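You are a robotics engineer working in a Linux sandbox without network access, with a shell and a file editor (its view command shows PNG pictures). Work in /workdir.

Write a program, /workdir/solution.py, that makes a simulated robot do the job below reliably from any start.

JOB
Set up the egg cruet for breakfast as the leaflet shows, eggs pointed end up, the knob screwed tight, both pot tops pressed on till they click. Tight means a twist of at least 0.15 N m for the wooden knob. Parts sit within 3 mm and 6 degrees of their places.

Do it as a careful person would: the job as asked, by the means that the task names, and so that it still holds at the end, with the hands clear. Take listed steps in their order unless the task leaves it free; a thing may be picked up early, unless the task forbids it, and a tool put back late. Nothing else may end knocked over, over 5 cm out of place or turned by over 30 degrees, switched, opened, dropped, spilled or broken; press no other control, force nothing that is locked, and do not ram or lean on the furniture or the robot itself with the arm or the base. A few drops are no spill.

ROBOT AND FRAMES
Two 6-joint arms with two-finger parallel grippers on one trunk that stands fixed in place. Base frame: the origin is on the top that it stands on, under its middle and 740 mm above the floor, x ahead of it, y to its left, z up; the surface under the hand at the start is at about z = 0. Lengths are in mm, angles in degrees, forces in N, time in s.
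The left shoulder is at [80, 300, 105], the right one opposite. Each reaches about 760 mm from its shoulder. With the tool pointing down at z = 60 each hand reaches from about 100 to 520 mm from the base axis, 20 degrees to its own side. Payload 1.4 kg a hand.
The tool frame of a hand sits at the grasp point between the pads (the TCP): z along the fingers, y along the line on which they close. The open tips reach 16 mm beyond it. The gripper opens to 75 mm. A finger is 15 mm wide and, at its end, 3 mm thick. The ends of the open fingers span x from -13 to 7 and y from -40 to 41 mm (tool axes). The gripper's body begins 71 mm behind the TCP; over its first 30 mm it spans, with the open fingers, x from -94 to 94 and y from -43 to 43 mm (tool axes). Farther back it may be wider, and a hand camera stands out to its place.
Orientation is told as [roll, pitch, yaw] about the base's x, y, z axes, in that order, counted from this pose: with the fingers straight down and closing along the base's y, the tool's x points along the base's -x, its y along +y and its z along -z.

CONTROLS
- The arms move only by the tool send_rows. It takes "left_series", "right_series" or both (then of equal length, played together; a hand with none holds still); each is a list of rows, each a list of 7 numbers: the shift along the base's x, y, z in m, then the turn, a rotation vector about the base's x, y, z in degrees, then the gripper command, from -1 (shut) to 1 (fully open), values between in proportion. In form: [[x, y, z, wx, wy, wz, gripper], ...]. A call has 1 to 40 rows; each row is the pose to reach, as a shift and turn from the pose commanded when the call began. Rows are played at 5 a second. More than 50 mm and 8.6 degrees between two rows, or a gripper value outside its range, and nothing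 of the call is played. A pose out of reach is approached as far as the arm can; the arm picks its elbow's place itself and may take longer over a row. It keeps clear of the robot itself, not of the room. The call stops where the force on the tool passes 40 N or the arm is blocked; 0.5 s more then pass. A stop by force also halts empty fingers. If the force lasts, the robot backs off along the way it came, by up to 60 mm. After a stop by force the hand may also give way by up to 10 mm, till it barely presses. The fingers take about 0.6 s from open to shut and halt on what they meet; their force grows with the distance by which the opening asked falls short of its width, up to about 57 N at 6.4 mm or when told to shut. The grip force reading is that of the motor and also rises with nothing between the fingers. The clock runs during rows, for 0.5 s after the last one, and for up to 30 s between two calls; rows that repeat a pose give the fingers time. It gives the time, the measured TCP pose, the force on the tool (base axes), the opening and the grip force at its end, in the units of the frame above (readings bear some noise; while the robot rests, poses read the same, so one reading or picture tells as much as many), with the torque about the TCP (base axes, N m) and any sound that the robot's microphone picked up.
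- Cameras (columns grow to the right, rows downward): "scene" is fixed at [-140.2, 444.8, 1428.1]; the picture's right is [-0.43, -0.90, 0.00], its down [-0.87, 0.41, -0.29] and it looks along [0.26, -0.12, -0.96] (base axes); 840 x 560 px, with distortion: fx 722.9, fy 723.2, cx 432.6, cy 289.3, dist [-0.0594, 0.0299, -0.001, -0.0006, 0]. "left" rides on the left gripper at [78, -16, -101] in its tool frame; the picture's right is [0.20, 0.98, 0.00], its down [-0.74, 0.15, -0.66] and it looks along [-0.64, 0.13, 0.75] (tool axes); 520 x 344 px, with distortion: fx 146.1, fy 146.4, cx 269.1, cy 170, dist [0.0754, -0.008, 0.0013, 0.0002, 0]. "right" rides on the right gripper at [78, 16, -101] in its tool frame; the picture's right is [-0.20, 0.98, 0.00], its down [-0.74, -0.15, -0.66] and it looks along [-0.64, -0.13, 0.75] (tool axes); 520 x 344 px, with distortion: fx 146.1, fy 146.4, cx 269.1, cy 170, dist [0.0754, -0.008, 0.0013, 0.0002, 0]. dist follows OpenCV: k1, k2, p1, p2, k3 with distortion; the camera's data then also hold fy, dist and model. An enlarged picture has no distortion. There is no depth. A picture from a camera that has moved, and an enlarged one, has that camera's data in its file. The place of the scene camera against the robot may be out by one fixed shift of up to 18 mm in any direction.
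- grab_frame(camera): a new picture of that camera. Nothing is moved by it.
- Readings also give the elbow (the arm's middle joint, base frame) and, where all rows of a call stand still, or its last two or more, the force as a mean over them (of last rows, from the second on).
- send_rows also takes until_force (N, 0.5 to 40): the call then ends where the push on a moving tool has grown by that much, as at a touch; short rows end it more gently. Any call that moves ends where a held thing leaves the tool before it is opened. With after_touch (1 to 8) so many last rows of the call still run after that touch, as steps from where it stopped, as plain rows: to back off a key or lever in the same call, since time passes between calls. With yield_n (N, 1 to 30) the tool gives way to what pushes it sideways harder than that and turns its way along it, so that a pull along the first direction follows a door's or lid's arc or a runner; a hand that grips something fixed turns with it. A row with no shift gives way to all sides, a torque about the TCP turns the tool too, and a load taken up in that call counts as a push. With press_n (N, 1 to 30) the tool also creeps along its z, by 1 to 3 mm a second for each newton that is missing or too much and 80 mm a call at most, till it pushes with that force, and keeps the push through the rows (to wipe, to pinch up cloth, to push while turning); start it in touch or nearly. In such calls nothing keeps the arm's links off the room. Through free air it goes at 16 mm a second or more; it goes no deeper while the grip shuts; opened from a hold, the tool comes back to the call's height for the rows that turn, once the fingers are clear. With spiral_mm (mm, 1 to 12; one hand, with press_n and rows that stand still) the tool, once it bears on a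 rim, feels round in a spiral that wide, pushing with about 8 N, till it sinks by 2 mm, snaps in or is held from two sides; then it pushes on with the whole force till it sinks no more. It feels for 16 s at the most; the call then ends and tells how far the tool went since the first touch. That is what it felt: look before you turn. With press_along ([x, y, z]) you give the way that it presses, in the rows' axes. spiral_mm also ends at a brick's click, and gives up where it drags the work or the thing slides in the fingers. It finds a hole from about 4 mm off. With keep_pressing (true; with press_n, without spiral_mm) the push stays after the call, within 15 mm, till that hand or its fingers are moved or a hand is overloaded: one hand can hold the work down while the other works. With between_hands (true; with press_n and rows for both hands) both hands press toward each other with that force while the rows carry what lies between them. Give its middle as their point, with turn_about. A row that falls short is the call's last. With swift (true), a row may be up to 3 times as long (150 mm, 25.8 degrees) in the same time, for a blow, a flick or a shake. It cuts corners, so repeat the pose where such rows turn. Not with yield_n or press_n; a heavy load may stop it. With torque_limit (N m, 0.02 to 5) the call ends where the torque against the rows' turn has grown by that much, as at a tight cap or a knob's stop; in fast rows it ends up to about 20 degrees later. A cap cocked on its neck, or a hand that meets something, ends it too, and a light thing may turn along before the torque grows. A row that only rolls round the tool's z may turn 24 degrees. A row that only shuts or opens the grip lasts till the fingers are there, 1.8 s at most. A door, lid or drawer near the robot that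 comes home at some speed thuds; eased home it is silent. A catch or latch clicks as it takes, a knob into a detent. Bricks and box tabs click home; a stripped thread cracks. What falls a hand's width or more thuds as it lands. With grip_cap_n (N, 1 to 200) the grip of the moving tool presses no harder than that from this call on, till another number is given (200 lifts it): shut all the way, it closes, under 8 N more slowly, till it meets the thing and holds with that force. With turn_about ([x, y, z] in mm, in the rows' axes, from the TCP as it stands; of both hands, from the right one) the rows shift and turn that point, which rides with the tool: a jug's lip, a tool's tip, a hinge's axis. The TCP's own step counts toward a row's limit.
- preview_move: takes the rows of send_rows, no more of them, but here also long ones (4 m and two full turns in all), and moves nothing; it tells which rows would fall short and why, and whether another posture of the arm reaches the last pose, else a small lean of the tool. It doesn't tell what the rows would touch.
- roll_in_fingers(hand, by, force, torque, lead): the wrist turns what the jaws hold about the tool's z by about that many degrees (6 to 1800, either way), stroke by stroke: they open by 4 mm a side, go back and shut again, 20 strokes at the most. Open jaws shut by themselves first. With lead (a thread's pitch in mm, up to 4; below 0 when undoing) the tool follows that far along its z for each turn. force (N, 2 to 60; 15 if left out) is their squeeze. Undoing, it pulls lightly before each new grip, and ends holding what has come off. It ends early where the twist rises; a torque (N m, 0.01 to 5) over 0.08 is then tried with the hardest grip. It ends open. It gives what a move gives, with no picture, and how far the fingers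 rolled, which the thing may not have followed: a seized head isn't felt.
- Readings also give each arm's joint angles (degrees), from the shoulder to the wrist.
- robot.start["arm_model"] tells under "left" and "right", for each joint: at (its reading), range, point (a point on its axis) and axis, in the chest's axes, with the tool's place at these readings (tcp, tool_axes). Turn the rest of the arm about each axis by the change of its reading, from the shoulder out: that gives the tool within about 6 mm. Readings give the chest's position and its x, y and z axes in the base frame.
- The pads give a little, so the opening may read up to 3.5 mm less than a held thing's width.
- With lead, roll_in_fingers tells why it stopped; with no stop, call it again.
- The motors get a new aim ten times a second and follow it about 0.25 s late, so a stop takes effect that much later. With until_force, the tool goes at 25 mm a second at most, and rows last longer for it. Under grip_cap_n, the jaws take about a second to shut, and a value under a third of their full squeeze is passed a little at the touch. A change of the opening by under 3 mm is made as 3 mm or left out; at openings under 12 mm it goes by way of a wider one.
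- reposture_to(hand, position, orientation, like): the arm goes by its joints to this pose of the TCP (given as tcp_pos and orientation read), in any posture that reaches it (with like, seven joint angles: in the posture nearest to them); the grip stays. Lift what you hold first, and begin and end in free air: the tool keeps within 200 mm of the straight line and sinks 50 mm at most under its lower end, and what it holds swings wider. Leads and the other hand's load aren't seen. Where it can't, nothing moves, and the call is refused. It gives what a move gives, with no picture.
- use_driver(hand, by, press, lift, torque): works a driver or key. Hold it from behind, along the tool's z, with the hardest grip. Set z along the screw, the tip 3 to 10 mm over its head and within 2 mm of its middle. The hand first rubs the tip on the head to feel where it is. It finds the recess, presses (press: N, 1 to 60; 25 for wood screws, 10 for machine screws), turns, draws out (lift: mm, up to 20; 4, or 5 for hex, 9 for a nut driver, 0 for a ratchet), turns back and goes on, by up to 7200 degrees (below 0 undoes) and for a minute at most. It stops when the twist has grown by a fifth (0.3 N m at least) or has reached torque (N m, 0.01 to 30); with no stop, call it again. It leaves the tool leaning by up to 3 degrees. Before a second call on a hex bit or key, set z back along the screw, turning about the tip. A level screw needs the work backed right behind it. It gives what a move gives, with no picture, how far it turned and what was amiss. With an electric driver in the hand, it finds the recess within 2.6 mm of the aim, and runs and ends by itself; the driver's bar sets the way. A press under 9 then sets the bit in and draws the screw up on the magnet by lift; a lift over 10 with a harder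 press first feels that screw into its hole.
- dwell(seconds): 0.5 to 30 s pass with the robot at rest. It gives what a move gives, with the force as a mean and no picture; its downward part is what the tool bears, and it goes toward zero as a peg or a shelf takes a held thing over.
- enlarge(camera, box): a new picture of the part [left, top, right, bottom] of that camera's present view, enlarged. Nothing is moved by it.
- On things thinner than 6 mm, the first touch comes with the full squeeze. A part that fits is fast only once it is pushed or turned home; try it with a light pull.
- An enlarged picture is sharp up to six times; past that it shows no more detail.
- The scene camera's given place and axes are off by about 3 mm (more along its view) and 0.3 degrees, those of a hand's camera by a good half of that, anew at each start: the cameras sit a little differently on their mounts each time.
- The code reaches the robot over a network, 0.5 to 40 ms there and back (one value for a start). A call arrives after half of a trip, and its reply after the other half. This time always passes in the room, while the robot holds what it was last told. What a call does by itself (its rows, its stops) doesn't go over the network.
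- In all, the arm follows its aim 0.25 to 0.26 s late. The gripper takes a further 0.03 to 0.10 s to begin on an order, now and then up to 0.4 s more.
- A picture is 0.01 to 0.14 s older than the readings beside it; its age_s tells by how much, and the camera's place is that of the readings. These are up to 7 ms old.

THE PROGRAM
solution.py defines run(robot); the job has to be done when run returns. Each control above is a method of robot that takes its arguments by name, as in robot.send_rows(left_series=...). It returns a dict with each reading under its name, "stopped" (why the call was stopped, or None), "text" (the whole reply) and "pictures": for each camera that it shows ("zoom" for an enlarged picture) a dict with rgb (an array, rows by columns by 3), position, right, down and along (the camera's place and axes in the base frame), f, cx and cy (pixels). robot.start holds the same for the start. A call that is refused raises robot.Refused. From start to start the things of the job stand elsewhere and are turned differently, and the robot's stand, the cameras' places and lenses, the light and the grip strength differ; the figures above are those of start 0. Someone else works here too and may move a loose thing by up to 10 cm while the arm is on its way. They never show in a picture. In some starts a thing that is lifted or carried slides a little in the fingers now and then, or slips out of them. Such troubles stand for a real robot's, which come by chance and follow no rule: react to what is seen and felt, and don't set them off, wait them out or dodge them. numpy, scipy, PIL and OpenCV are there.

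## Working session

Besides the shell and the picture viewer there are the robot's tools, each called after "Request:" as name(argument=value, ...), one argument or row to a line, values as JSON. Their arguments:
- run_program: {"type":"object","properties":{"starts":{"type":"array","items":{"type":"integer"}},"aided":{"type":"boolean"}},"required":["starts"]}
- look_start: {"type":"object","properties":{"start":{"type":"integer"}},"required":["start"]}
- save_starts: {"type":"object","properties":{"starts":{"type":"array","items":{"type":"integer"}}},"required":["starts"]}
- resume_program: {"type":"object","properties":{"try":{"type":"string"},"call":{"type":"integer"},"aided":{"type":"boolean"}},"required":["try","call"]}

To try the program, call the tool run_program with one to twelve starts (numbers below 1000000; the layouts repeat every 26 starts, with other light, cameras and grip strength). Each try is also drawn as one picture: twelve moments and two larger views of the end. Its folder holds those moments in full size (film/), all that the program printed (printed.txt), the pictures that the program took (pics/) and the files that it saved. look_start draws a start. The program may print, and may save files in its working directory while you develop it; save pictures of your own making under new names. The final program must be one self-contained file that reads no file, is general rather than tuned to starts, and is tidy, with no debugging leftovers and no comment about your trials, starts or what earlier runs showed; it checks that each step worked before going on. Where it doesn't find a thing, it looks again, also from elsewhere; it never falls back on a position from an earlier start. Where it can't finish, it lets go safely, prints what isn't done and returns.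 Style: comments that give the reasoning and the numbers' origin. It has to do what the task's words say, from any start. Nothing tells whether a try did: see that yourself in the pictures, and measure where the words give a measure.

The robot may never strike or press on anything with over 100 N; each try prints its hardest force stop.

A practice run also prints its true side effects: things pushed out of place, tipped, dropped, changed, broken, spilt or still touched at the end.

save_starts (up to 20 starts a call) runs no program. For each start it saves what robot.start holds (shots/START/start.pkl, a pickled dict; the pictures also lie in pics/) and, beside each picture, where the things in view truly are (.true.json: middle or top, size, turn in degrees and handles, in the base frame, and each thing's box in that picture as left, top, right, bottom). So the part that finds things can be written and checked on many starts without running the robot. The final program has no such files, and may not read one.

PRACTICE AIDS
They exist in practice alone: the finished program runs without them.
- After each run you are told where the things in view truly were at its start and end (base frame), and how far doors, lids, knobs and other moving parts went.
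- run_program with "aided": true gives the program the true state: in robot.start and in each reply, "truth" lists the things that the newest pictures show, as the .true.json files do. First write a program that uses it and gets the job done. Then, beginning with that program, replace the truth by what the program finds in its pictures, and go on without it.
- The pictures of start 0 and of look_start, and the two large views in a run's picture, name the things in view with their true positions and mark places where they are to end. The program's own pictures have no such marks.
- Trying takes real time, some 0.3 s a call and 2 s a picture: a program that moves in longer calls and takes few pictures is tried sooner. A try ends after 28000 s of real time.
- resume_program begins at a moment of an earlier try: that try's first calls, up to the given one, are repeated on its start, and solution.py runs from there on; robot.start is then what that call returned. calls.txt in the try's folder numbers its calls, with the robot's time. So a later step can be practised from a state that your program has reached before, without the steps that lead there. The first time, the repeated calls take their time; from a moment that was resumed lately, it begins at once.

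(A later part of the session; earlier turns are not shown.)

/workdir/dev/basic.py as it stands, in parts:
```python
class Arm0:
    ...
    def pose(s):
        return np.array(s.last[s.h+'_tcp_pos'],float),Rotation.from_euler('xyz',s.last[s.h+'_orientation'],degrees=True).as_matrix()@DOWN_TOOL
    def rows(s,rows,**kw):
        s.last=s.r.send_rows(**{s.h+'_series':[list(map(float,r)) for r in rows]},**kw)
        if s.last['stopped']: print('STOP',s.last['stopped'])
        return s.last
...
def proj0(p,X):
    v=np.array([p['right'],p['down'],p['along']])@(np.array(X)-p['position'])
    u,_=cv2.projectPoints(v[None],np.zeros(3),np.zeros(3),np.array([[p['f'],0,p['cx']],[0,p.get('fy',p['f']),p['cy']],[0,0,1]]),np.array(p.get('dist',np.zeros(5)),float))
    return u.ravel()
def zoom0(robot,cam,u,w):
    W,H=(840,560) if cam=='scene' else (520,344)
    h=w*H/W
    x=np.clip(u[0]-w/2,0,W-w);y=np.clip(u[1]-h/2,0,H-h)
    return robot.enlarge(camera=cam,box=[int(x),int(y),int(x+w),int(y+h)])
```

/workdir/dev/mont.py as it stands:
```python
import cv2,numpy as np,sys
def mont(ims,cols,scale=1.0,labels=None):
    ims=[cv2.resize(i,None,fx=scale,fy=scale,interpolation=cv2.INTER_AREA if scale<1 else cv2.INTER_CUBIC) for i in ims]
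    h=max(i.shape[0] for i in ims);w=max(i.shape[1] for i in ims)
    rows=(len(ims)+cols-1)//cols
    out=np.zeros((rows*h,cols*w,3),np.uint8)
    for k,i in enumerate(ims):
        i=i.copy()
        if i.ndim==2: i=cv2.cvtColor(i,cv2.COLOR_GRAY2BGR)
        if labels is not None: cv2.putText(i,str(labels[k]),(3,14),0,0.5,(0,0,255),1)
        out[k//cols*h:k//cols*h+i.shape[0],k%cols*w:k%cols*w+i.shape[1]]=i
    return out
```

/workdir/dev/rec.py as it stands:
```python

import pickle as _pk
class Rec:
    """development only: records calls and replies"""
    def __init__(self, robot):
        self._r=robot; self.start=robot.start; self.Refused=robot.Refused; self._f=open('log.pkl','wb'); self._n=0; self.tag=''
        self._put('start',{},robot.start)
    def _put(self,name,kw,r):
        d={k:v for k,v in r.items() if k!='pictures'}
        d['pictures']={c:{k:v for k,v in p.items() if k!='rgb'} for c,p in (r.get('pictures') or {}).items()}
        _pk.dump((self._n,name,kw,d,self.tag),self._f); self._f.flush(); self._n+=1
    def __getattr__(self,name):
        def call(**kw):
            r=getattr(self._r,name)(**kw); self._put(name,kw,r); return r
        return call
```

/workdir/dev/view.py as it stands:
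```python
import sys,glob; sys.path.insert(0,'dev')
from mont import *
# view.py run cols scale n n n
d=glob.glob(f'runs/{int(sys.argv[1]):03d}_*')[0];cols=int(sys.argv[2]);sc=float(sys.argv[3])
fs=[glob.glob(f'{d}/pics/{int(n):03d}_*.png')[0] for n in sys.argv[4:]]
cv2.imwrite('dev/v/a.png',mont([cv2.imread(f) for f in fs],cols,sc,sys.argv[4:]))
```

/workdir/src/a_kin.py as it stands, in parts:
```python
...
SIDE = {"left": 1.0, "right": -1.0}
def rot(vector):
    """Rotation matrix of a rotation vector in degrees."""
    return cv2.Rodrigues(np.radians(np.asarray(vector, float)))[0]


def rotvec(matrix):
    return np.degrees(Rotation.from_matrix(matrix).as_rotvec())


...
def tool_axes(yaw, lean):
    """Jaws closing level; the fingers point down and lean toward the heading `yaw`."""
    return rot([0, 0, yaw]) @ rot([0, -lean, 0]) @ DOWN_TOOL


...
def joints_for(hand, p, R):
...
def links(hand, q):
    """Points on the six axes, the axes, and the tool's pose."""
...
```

View /workdir/dev/v/a.png

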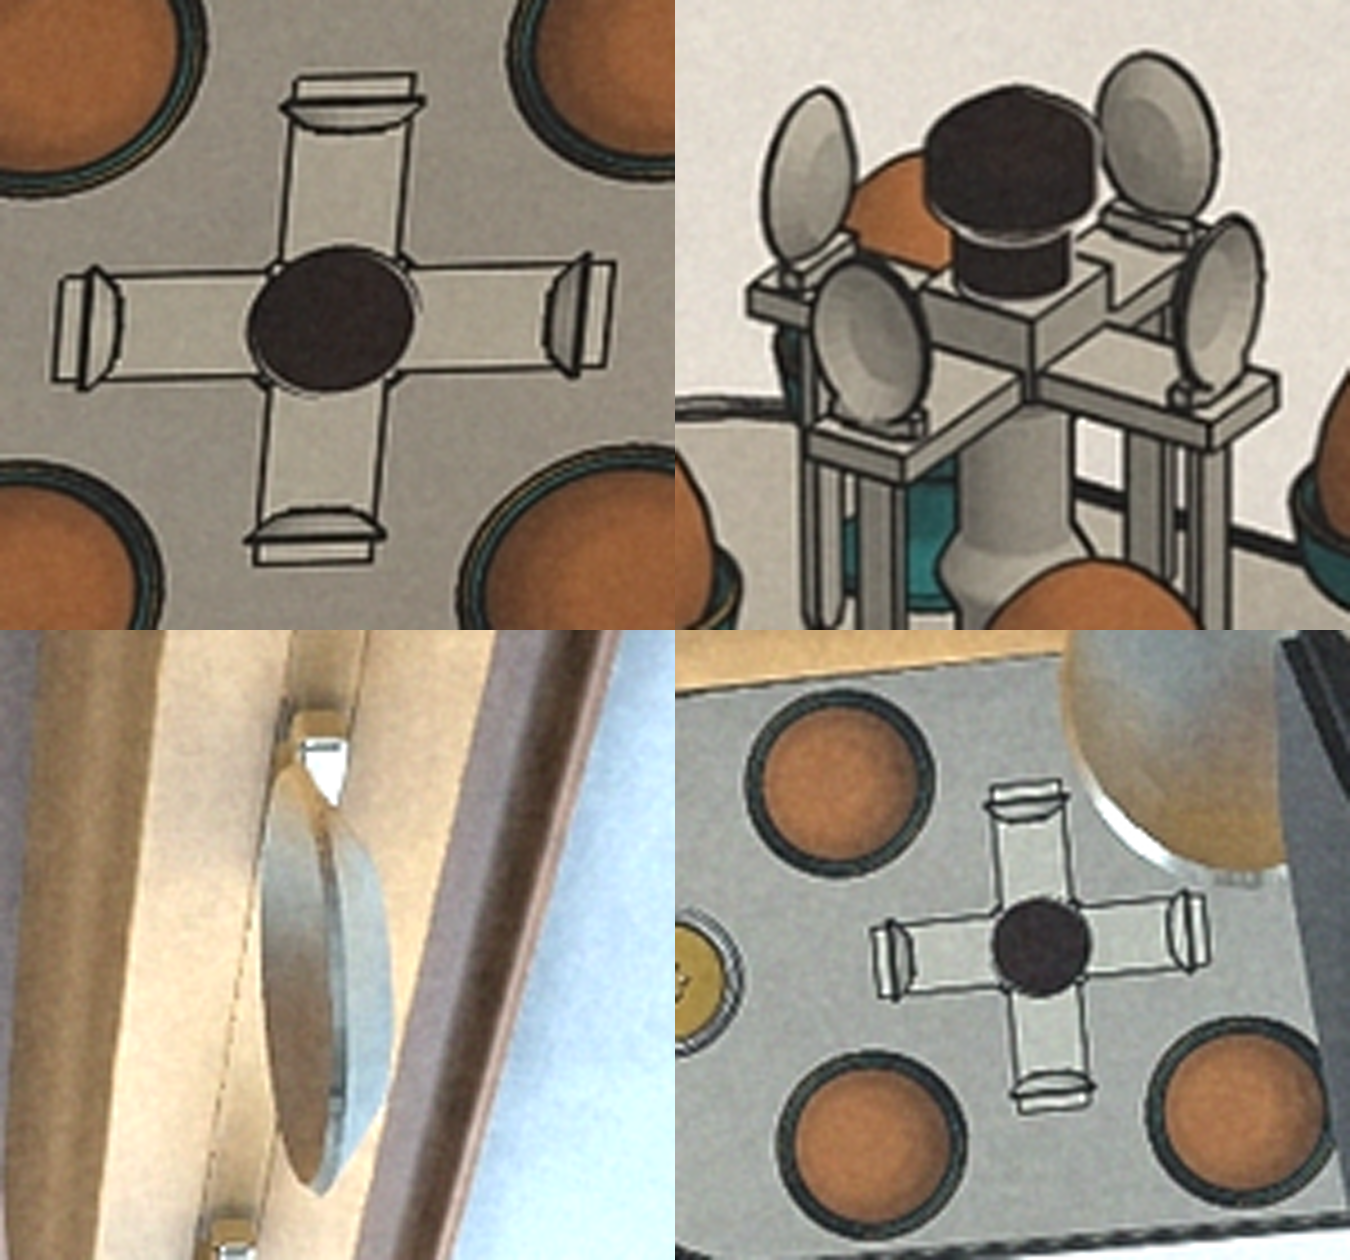

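```bash
cd /workdir
cat > dev/load.py <<'E'
import pickle,glob,cv2,numpy as np,sys,re,os
sys.path.insert(0,'/workdir/dev')
from mont import mont
np.set_printoptions(precision=2,suppress=True,linewidth=200)
def rundir(n): return glob.glob(f'/workdir/runs/{int(n):03d}_*')[0]
class LP(dict):
    def __missing__(s,k):
        if k=='rgb': return cv2.imread(s['file'])[:,:,::-1].copy()
        raise KeyError(k)
def load(n):
    d=rundir(n);f=open(d+'/log.pkl','rb');L=[]
    while True:
        try: L.append(pickle.load(f))
        except Exception: break
    fs=sorted([x for x in glob.glob(d+'/pics/*.png') if not os.path.basename(x).startswith('000_')],key=lambda x:int(os.path.basename(x).split('_')[0]))
    pics={};last=L[0][3];i=0
    for n_,name,kw,r,tag in L:
        if 'left_tcp_pos' in r: last=r
        for c,p in list(r['pictures'].items()):
            p=LP(p);r['pictures'][c]=p
            if name=='start': p['file']=f'{d}/pics/000_{c}.png';k=c
            else:
                if i>=len(fs): continue
                p['file']=fs[i];k=int(os.path.basename(fs[i]).split('_')[0]);i+=1
            p['cam']=kw.get('camera',c);p['read']=last;p['tag']=tag;p['call']=n_;p['reply']=r;pics[k]=p
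    return L,pics
E
cat > dev/t2.py <<'E'
exec(open('src/a_kin.py').read());exec(open('dev/basic.py').read())
from load import *
L,P=load(5)
print(L[9][1],L[9][3].keys(),L[9][3]['text'][:300])
ims=[]
Rb=rot([0,0,-87]);c=np.array([332,21,0.])
pts=[c+Rb@np.array(v) for v in [(0,0,125),(0,0,5),(102,0,12),(-102,0,12),(50,50,12),(-50,50,12),(50,-50,12),(-50,-50,12)]]+[[433,232,86],[338,226,49],[335,-205,21],[350,-298,58],[440,-198,114],[440,-248,114]]
for k in (4,5,10,14,24,38,40,109):
    p=P[k];im=p['rgb'][:,:,::-1].copy()
    for X in pts:
        u=proj0(p,X)
        if abs(u).max()<2000: cv2.circle(im,tuple(int(round(x)) for x in u),2,(0,0,255),-1)
    ims.append(im)
a=mont(ims[:2],2);b=mont(ims[2:],3,1680/1560)
cv2.imwrite('dev/v/a.png',np.vstack([a,b[:,:1680]]))
E
PYTHONPATH=dev python3 dev/t2.py
```

```text
Traceback (most recent call last):
  File "/workdir/dev/t2.py", line 1, in <module>
    exec(open('src/a_kin.py').read());exec(open('dev/basic.py').read())
    ~~~~^^^^^^^^^^^^^^^^^^^^^^^^^^^^^
  File "<string>", line 2, in <module>
ModuleNotFoundError: No module named 'cv2'
```

View /workdir/dev/v/a.png

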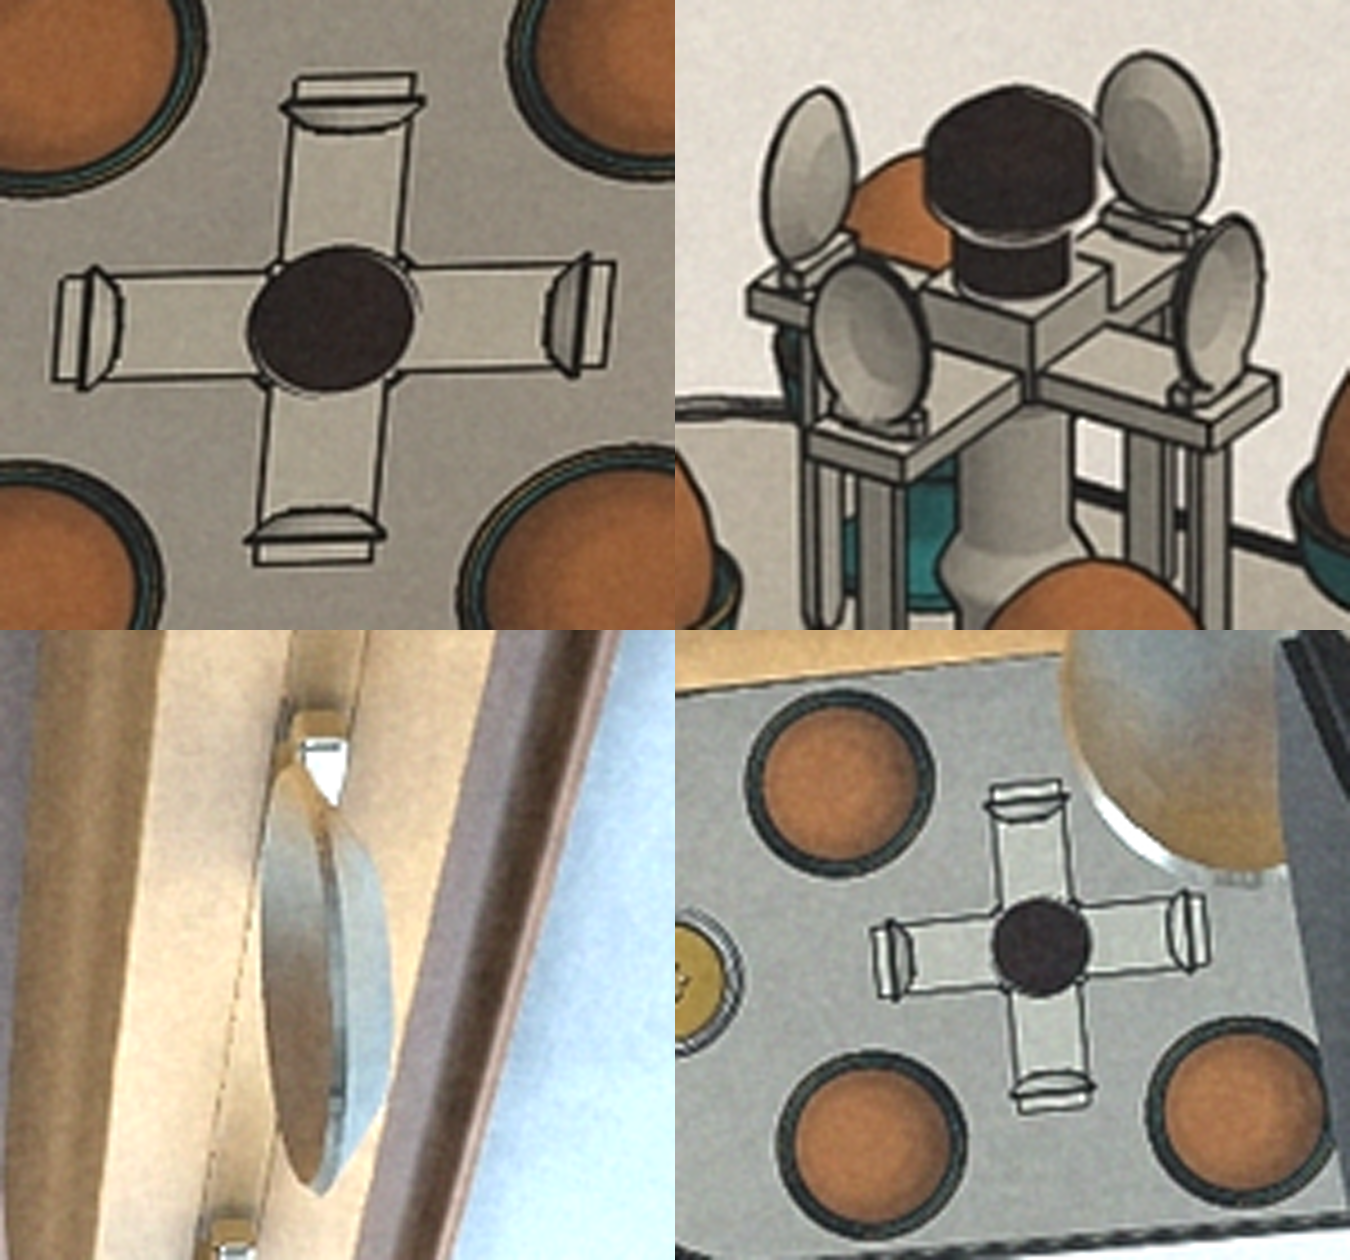

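```bash
cd /workdir; rm dev/v/a.png; python3 dev/t2.py
```

```text
grab_frame dict_keys(['stopped', 'text', 'taken', 'pictures']) taken
```

View /workdir/dev/v/a.png

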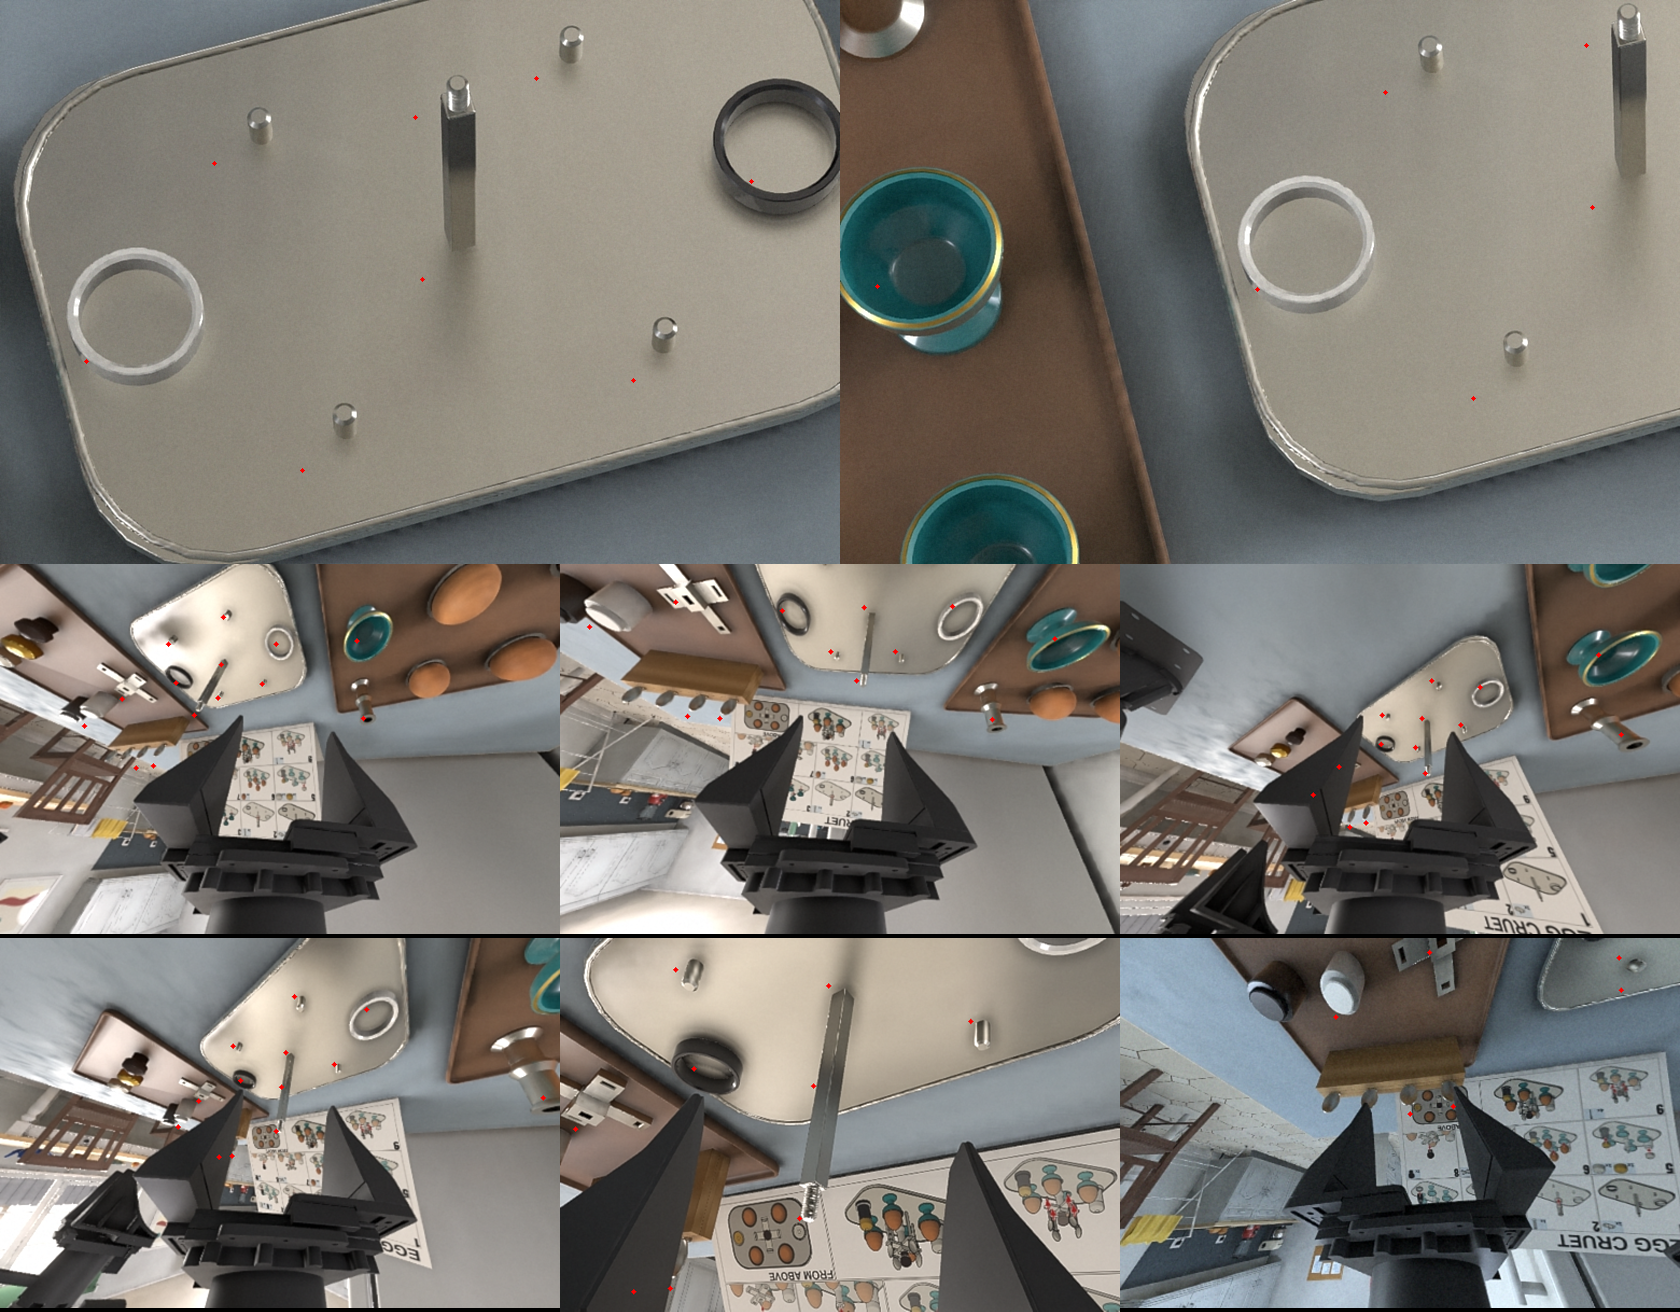

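```bash
cd /workdir; cat >> dev/basic.py <<'E'
def jgo(A,p,R):
    p0,R0=A.pose();q0=joints_for(A.h,p0,R0);q1=joints_for(A.h,np.array(p,float),R)
    n=int(np.ceil(np.abs(q1-q0).sum()/7))+1
    for a in range(0,n,38):
        _,_,pa,Ra=links(A.h,q0+(q1-q0)*a/n);rows=[]
        for k in range(a+1,min(n,a+38)+1):
            _,_,pk,Rk=links(A.h,q0+(q1-q0)*k/n)
            rows.append([*((pk-pa)/1000),*rotvec(Rk@Ra.T),A.g])
        A.rows(rows)
def park(A):
    s=SIDE[A.h];p0,R0=A.pose();sw=joints_for(A.h,p0,R0)[0]
    for a in (sw,135*s):
        jgo(A,np.array([60,300*s,220])+rot([0,0,a])@[260,0,0],tool_axes(a,25))
E
cat > dev/e2.py <<'E'

def run(robot):
    robot=Rec(robot)
    L=Arm0(robot,'left');R=Arm0(robot,'right')
    park(L);park(R)
    r=robot.grab_frame(camera='scene');sc=r['pictures']['scene'];T={}
    for t in r['truth']: T.setdefault(t['name'],[]).append(np.array(t['centre']))
    off=np.array([8,-12,0]);b=T['cruet base'][0];g=T['spoon gallery'][0];c=T['column'][0]
    for X,w in [(b,280),(b-[0,60,40],140),(b+[0,60,-40],140),(b,140),(c-[45,-30,0],140),(c-[110,-85,30],330),(g+[0,-75,0],330),(g+[0,-50,10],140),(g+[-80,-90,0],140),(g+[70,-100,50],140),(np.array([570,(c[1]+g[1])/2,110]),400)]:
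        zoom0(robot,'scene',proj0(sc,X+off),w)
E
cat src/a_kin.py dev/rec.py dev/basic.py dev/e2.py > solution.py
```

```text
(no output)
```

Request:
run_program(
  starts=[8,17,7,5],
  aided=true,
)

```text
start 8: the program ran to its end; ended at 16 s after 16 calls; force stops 0; side effects: none; picture: runs/006_start8/film.png
truly, at the start (base frame, mm): cruet base middle [343.0, 218.0, 63.0], turned -88.0 degrees; column middle [430.0, 422.0, 45.0], turned -90.0 degrees; teal egg cup middle [21.0, 531.0, 23.0], turned -19.0 degrees; boiled egg middle [335.0, 592.0, 32.0], turned -90.0 degrees; teal egg cup middle [103.0, 457.0, 23.0], turned -173.0 degrees; boiled egg middle [335.0, 507.0, 32.0], turned -90.0 degrees; teal egg cup middle [240.0, 422.0, 27.0], turned -90.0 degrees; boiled egg middle [430.0, 592.0, 32.0], turned -90.0 degrees; teal egg cup middle [335.0, 422.0, 27.0], turned -90.0 degrees; boiled egg middle [430.0, 507.0, 32.0], turned -90.0 degrees; salt pot middle [350.0, -98.0, 31.0], turned -90.0 degrees; pepper pot middle [350.0, -164.0, 31.0], turned -90.0 degrees; spoon gallery middle [335.0, -5.0, 13.0], turned -78.0 degrees; egg spoon middle [440.0, 2.0, 61.0], turned -90.0 degrees; egg spoon middle [440.0, -48.0, 61.0], turned -90.0 degrees; egg spoon middle [440.0, -98.0, 61.0], turned -90.0 degrees
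truly, at the end (base frame, mm): cruet base middle [343.0, 218.0, 63.0], turned -88.0 degrees; column middle [430.0, 422.0, 45.0], turned -90.0 degrees; teal egg cup middle [21.0, 531.0, 23.0], turned -19.0 degrees; boiled egg middle [335.0, 592.0, 32.0], turned -90.0 degrees; boiled egg middle [335.0, 507.0, 32.0], turned -90.0 degrees; teal egg cup middle [240.0, 422.0, 27.0], turned -90.0 degrees; boiled egg middle [430.0, 592.0, 32.0], turned -90.0 degrees; teal egg cup middle [335.0, 422.0, 27.0], turned -90.0 degrees; boiled egg middle [430.0, 507.0, 32.0], turned -90.0 degrees; pepper pot middle [350.0, -164.0, 31.0], turned -90.0 degrees; egg spoon middle [440.0, 2.0, 61.0], turned -90.0 degrees; egg spoon middle [440.0, -48.0, 61.0], turned -90.0 degrees; egg spoon middle [440.0, -98.0, 61.0], turned -90.0 degrees; egg spoon middle [440.0, -148.0, 61.0], turned -90.0 degrees; gold pot top middle [204.0, -86.0, 14.0], turned 104.0 degrees; wooden knob middle [235.0, -13.0, 22.0], turned -90.0 degrees

start 17: the program ran to its end; ended at 16 s after 16 calls; force stops 0; side effects: none; picture: runs/006_start17/film.png
truly, at the start (base frame, mm): cruet base middle [327.0, 125.0, 63.0], turned -91.0 degrees; column middle [442.0, 325.0, 45.0], turned -87.0 degrees; teal egg cup middle [126.0, 456.0, 23.0], turned -51.0 degrees; boiled egg middle [339.0, 491.0, 32.0], turned -87.0 degrees; teal egg cup middle [271.0, 445.0, 27.0], turned 79.0 degrees; boiled egg middle [343.0, 406.0, 32.0], turned -87.0 degrees; teal egg cup middle [252.0, 316.0, 27.0], turned -87.0 degrees; boiled egg middle [434.0, 495.0, 32.0], turned -87.0 degrees; teal egg cup middle [347.0, 321.0, 27.0], turned -87.0 degrees; boiled egg middle [438.0, 410.0, 32.0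], turned -87.0 degrees; salt pot middle [357.0, -200.0, 31.0], turned -89.0 degrees; pepper pot middle [358.0, -266.0, 31.0], turned -89.0 degrees; spoon gallery middle [340.0, -107.0, 13.0], turned -77.0 degrees; egg spoon middle [445.0, -99.0, 61.0], turned -89.0 degrees; egg spoon middle [446.0, -149.0, 61.0], turned -89.0 degrees; egg spoon middle [447.0, -199.0, 61.0], turned -89.0 degrees
truly, at the end (base frame, mm): cruet base middle [327.0, 125.0, 63.0], turned -91.0 degrees; column middle [442.0, 325.0, 45.0], turned -87.0 degrees; boiled egg middle [339.0, 491.0, 32.0], turned -87.0 degrees; teal egg cup middle [271.0, 445.0, 27.0], turned 79.0 degrees; boiled egg middle [343.0, 406.0, 32.0], turned -87.0 degrees; teal egg cup middle [252.0, 316.0, 27.0], turned -87.0 degrees; boiled egg middle [434.0, 495.0, 32.0], turned -87.0 degrees; teal egg cup middle [347.0, 321.0, 27.0], turned -87.0 degrees; boiled egg middle [438.0, 410.0, 32.0], turned -87.0 degrees; salt pot middle [357.0, -200.0, 31.0], turned -89.0 degrees; spoon gallery middle [340.0, -107.0, 13.0], turned -77.0 degrees; egg spoon middle [445.0, -99.0, 61.0], turned -89.0 degrees; egg spoon middle [446.0, -149.0, 61.0], turned -89.0 degrees; egg spoon middle [447.0, -199.0, 61.0], turned -89.0 degrees; egg spoon middle [447.0, -249.0, 61.0], turned -89.0 degrees; wooden knob middle [240.0, -117.0, 22.0], turned -89.0 degrees

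start 7: the program ran to its end; ended at 15 s after 16 calls; force stops 0; side effects: none; picture: runs/006_start7/film.png
truly, at the start (base frame, mm): cruet base middle [370.0, 119.0, 63.0], turned -105.0 degrees; column middle [430.0, 322.0, 45.0], turned -90.0 degrees; teal egg cup middle [128.0, 453.0, 23.0], turned 111.0 degrees; boiled egg middle [335.0, 492.0, 32.0], turned -90.0 degrees; teal egg cup middle [267.0, 398.0, 27.0], turned -177.0 degrees; boiled egg middle [335.0, 407.0, 32.0], turned -90.0 degrees; teal egg cup middle [240.0, 322.0, 27.0], turned -90.0 degrees; boiled egg middle [430.0, 492.0, 32.0], turned -90.0 degrees; teal egg cup middle [335.0, 322.0, 27.0], turned -90.0 degrees; boiled egg middle [430.0, 407.0, 32.0], turned -90.0 degrees; salt pot middle [350.0, -198.0, 31.0], turned -90.0 degrees; pepper pot middle [350.0, -264.0, 31.0], turned -90.0 degrees; spoon gallery middle [335.0, -105.0, 13.0], turned -78.0 degrees; egg spoon middle [440.0, -98.0, 61.0], turned -90.0 degrees; egg spoon middle [440.0, -148.0, 61.0], turned -90.0 degrees; egg spoon middle [440.0, -198.0, 61.0], turned -90.0 degrees
truly, at the end (base frame, mm): cruet base middle [370.0, 119.0, 63.0], turned -105.0 degrees; column middle [430.0, 322.0, 45.0], turned -90.0 degrees; boiled egg middle [335.0, 492.0, 32.0], turned -90.0 degrees; teal egg cup middle [267.0, 398.0, 27.0], turned -177.0 degrees; boiled egg middle [335.0, 407.0, 32.0], turned -90.0 degrees; teal egg cup middle [240.0, 322.0, 27.0], turned -90.0 degrees; boiled egg middle [430.0, 492.0, 32.0], turned -90.0 degrees; teal egg cup middle [335.0, 322.0, 27.0], turned -90.0 degrees; boiled egg middle [430.0, 407.0, 32.0], turned -90.0 degrees; salt pot middle [350.0, -198.0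, 31.0], turned -90.0 degrees; pepper pot middle [350.0, -264.0, 31.0], turned -90.0 degrees; spoon gallery middle [335.0, -105.0, 13.0], turned -78.0 degrees; egg spoon middle [440.0, -98.0, 61.0], turned -90.0 degrees; egg spoon middle [440.0, -148.0, 61.0], turned -90.0 degrees; egg spoon middle [440.0, -198.0, 61.0], turned -90.0 degrees; egg spoon middle [440.0, -248.0, 61.0], turned -90.0 degrees

start 5: the program ran to its end; ended at 16 s after 16 calls; force stops 0; side effects: none; picture: runs/006_start5/film.png
truly, at the start (base frame, mm): cruet base middle [363.0, 68.0, 63.0], turned 80.0 degrees; column middle [430.0, 272.0, 45.0], turned -90.0 degrees; teal egg cup middle [62.0, 501.0, 23.0], turned 51.0 degrees; boiled egg middle [335.0, 442.0, 32.0], turned -90.0 degrees; teal egg cup middle [275.0, 362.0, 27.0], turned 88.0 degrees; boiled egg middle [335.0, 357.0, 32.0], turned -90.0 degrees; teal egg cup middle [240.0, 272.0, 27.0], turned -90.0 degrees; boiled egg middle [430.0, 442.0, 32.0], turned -90.0 degrees; teal egg cup middle [335.0, 272.0, 27.0], turned -90.0 degrees; boiled egg middle [430.0, 357.0, 32.0], turned -90.0 degrees; salt pot middle [355.0, -249.0, 31.0], turned -90.0 degrees; pepper pot middle [355.0, -315.0, 31.0], turned -90.0 degrees; spoon gallery middle [340.0, -156.0, 13.0], turned -78.0 degrees; egg spoon middle [445.0, -149.0, 61.0], turned -90.0 degrees; egg spoon middle [445.0, -199.0, 61.0], turned -90.0 degrees; egg spoon middle [445.0, -249.0, 61.0], turned -90.0 degrees
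truly, at the end (base frame, mm): cruet base middle [363.0, 68.0, 63.0], turned 80.0 degrees; column middle [430.0, 272.0, 45.0], turned -90.0 degrees; teal egg cup middle [62.0, 501.0, 23.0], turned 51.0 degrees; boiled egg middle [335.0, 442.0, 32.0], turned -90.0 degrees; teal egg cup middle [275.0, 362.0, 27.0], turned 88.0 degrees; boiled egg middle [335.0, 357.0, 32.0], turned -90.0 degrees; teal egg cup middle [240.0, 272.0, 27.0], turned -90.0 degrees; boiled egg middle [430.0, 442.0, 32.0], turned -90.0 degrees; teal egg cup middle [335.0, 272.0, 27.0], turned -90.0 degrees; boiled egg middle [430.0, 357.0, 32.0], turned -90.0 degrees; salt pot middle [355.0, -249.0, 31.0], turned -90.0 degrees; pepper pot middle [355.0, -315.0, 31.0], turned -90.0 degrees; spoon gallery middle [340.0, -156.0, 13.0], turned -78.0 degrees; egg spoon middle [445.0, -149.0, 61.0], turned -90.0 degrees; egg spoon middle [445.0, -199.0, 61.0], turned -90.0 degrees; egg spoon middle [445.0, -249.0, 61.0], turned -90.0 degrees
```

```bash
cd /workdir; ls runs; python3 - <<'E'
import sys; sys.path.insert(0,'dev')
from load import *
L,P=load(7);ks=[k for k in P if not isinstance(k,str)];print(ks)
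cv2.imwrite('dev/v/a.png',mont([P[k]['rgb'][:,:,::-1] for k in [ks[i] for i in (0,4,5,8,9,10)]],2))
E
```

```text
002_start1
004_start15
005_start16
006_start17
006_start5
006_start7
006_start8Traceback (most recent call last):
  File "<stdin>", line 3, in <module>
  File "/workdir/dev/load.py", line 11, in load
    d=rundir(n);f=open(d+'/log.pkl','rb');L=[]
  File "/workdir/dev/load.py", line 5, in rundir
    def rundir(n): return glob.glob(f'/workdir/runs/{int(n):03d}_*')[0]
                          ~~~~~~~~~~~~~~~~~~~~~~~~~~~~~~~~~~~~~~~~~~^^^
IndexError: list index out of range
```

View /workdir/dev/v/a.png

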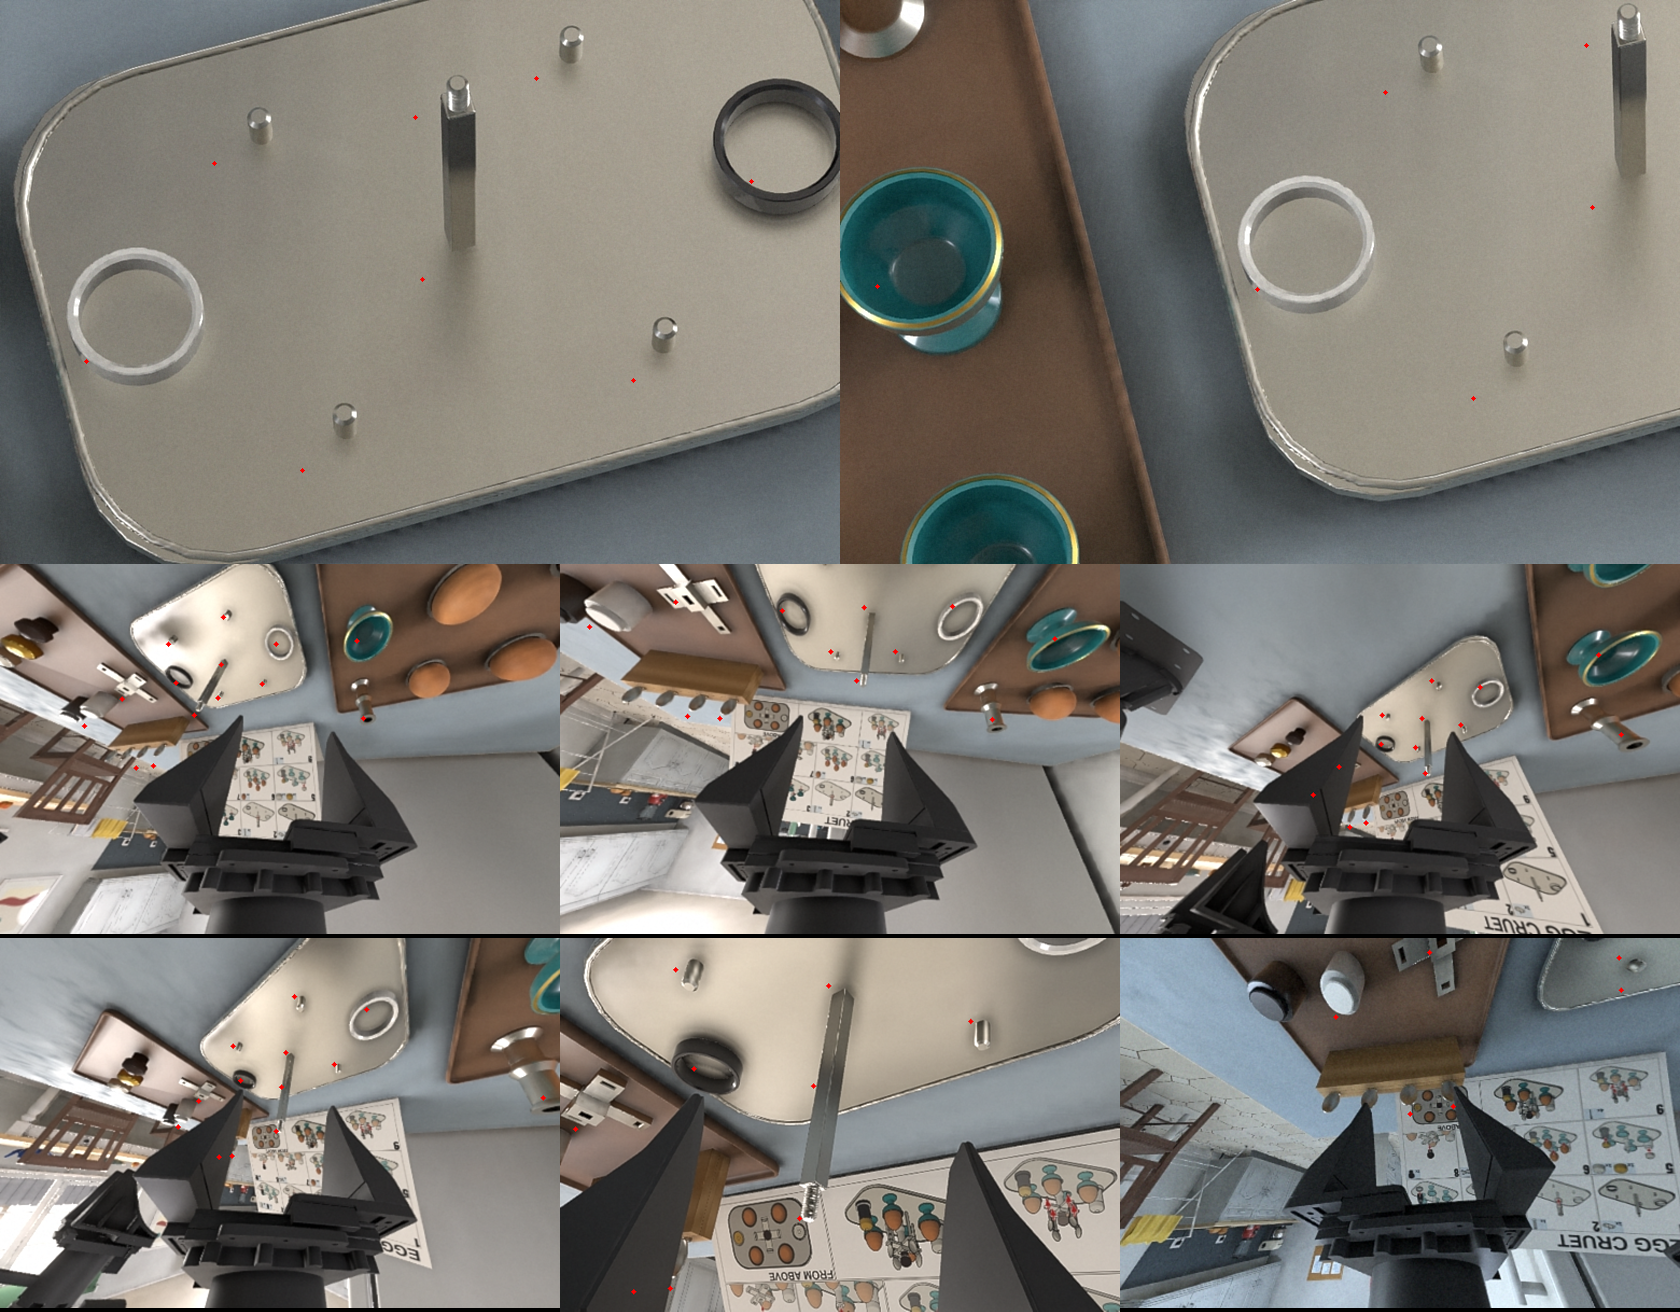

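```bash
cd /workdir; rm -f dev/v/a.png; sed -i "s|^def rundir.*|def rundir(n):\n    a=str(n).split('_'); return sorted(glob.glob(f'/workdir/runs/{int(a[0]):03d}_'+('start'+a[1] if len(a)>1 else '*')))[0]|" dev/load.py; sed -i "s|^d=glob.glob(.*)\[0\];cols|from load import rundir\nd=rundir(sys.argv[1]);cols|" dev/view.py; python3 - <<'E'
import sys; sys.path.insert(0,'dev')
from load import *
L,P=load('6_8');ks=[k for k in P if not isinstance(k,str)];print(ks)
print([t for t in P[ks[0]]['reply']['truth'] if 'top' in t['name'] or 'knob' in t['name']])
cv2.imwrite('dev/v/a.png',mont([P[k]['rgb'][:,:,::-1] for k in [ks[i] for i in (0,4,5,8,9,10)]],2))
E
```

```text
[7, 8, 9, 10, 11, 12, 13, 14, 15, 16, 17, 18]
[]
```

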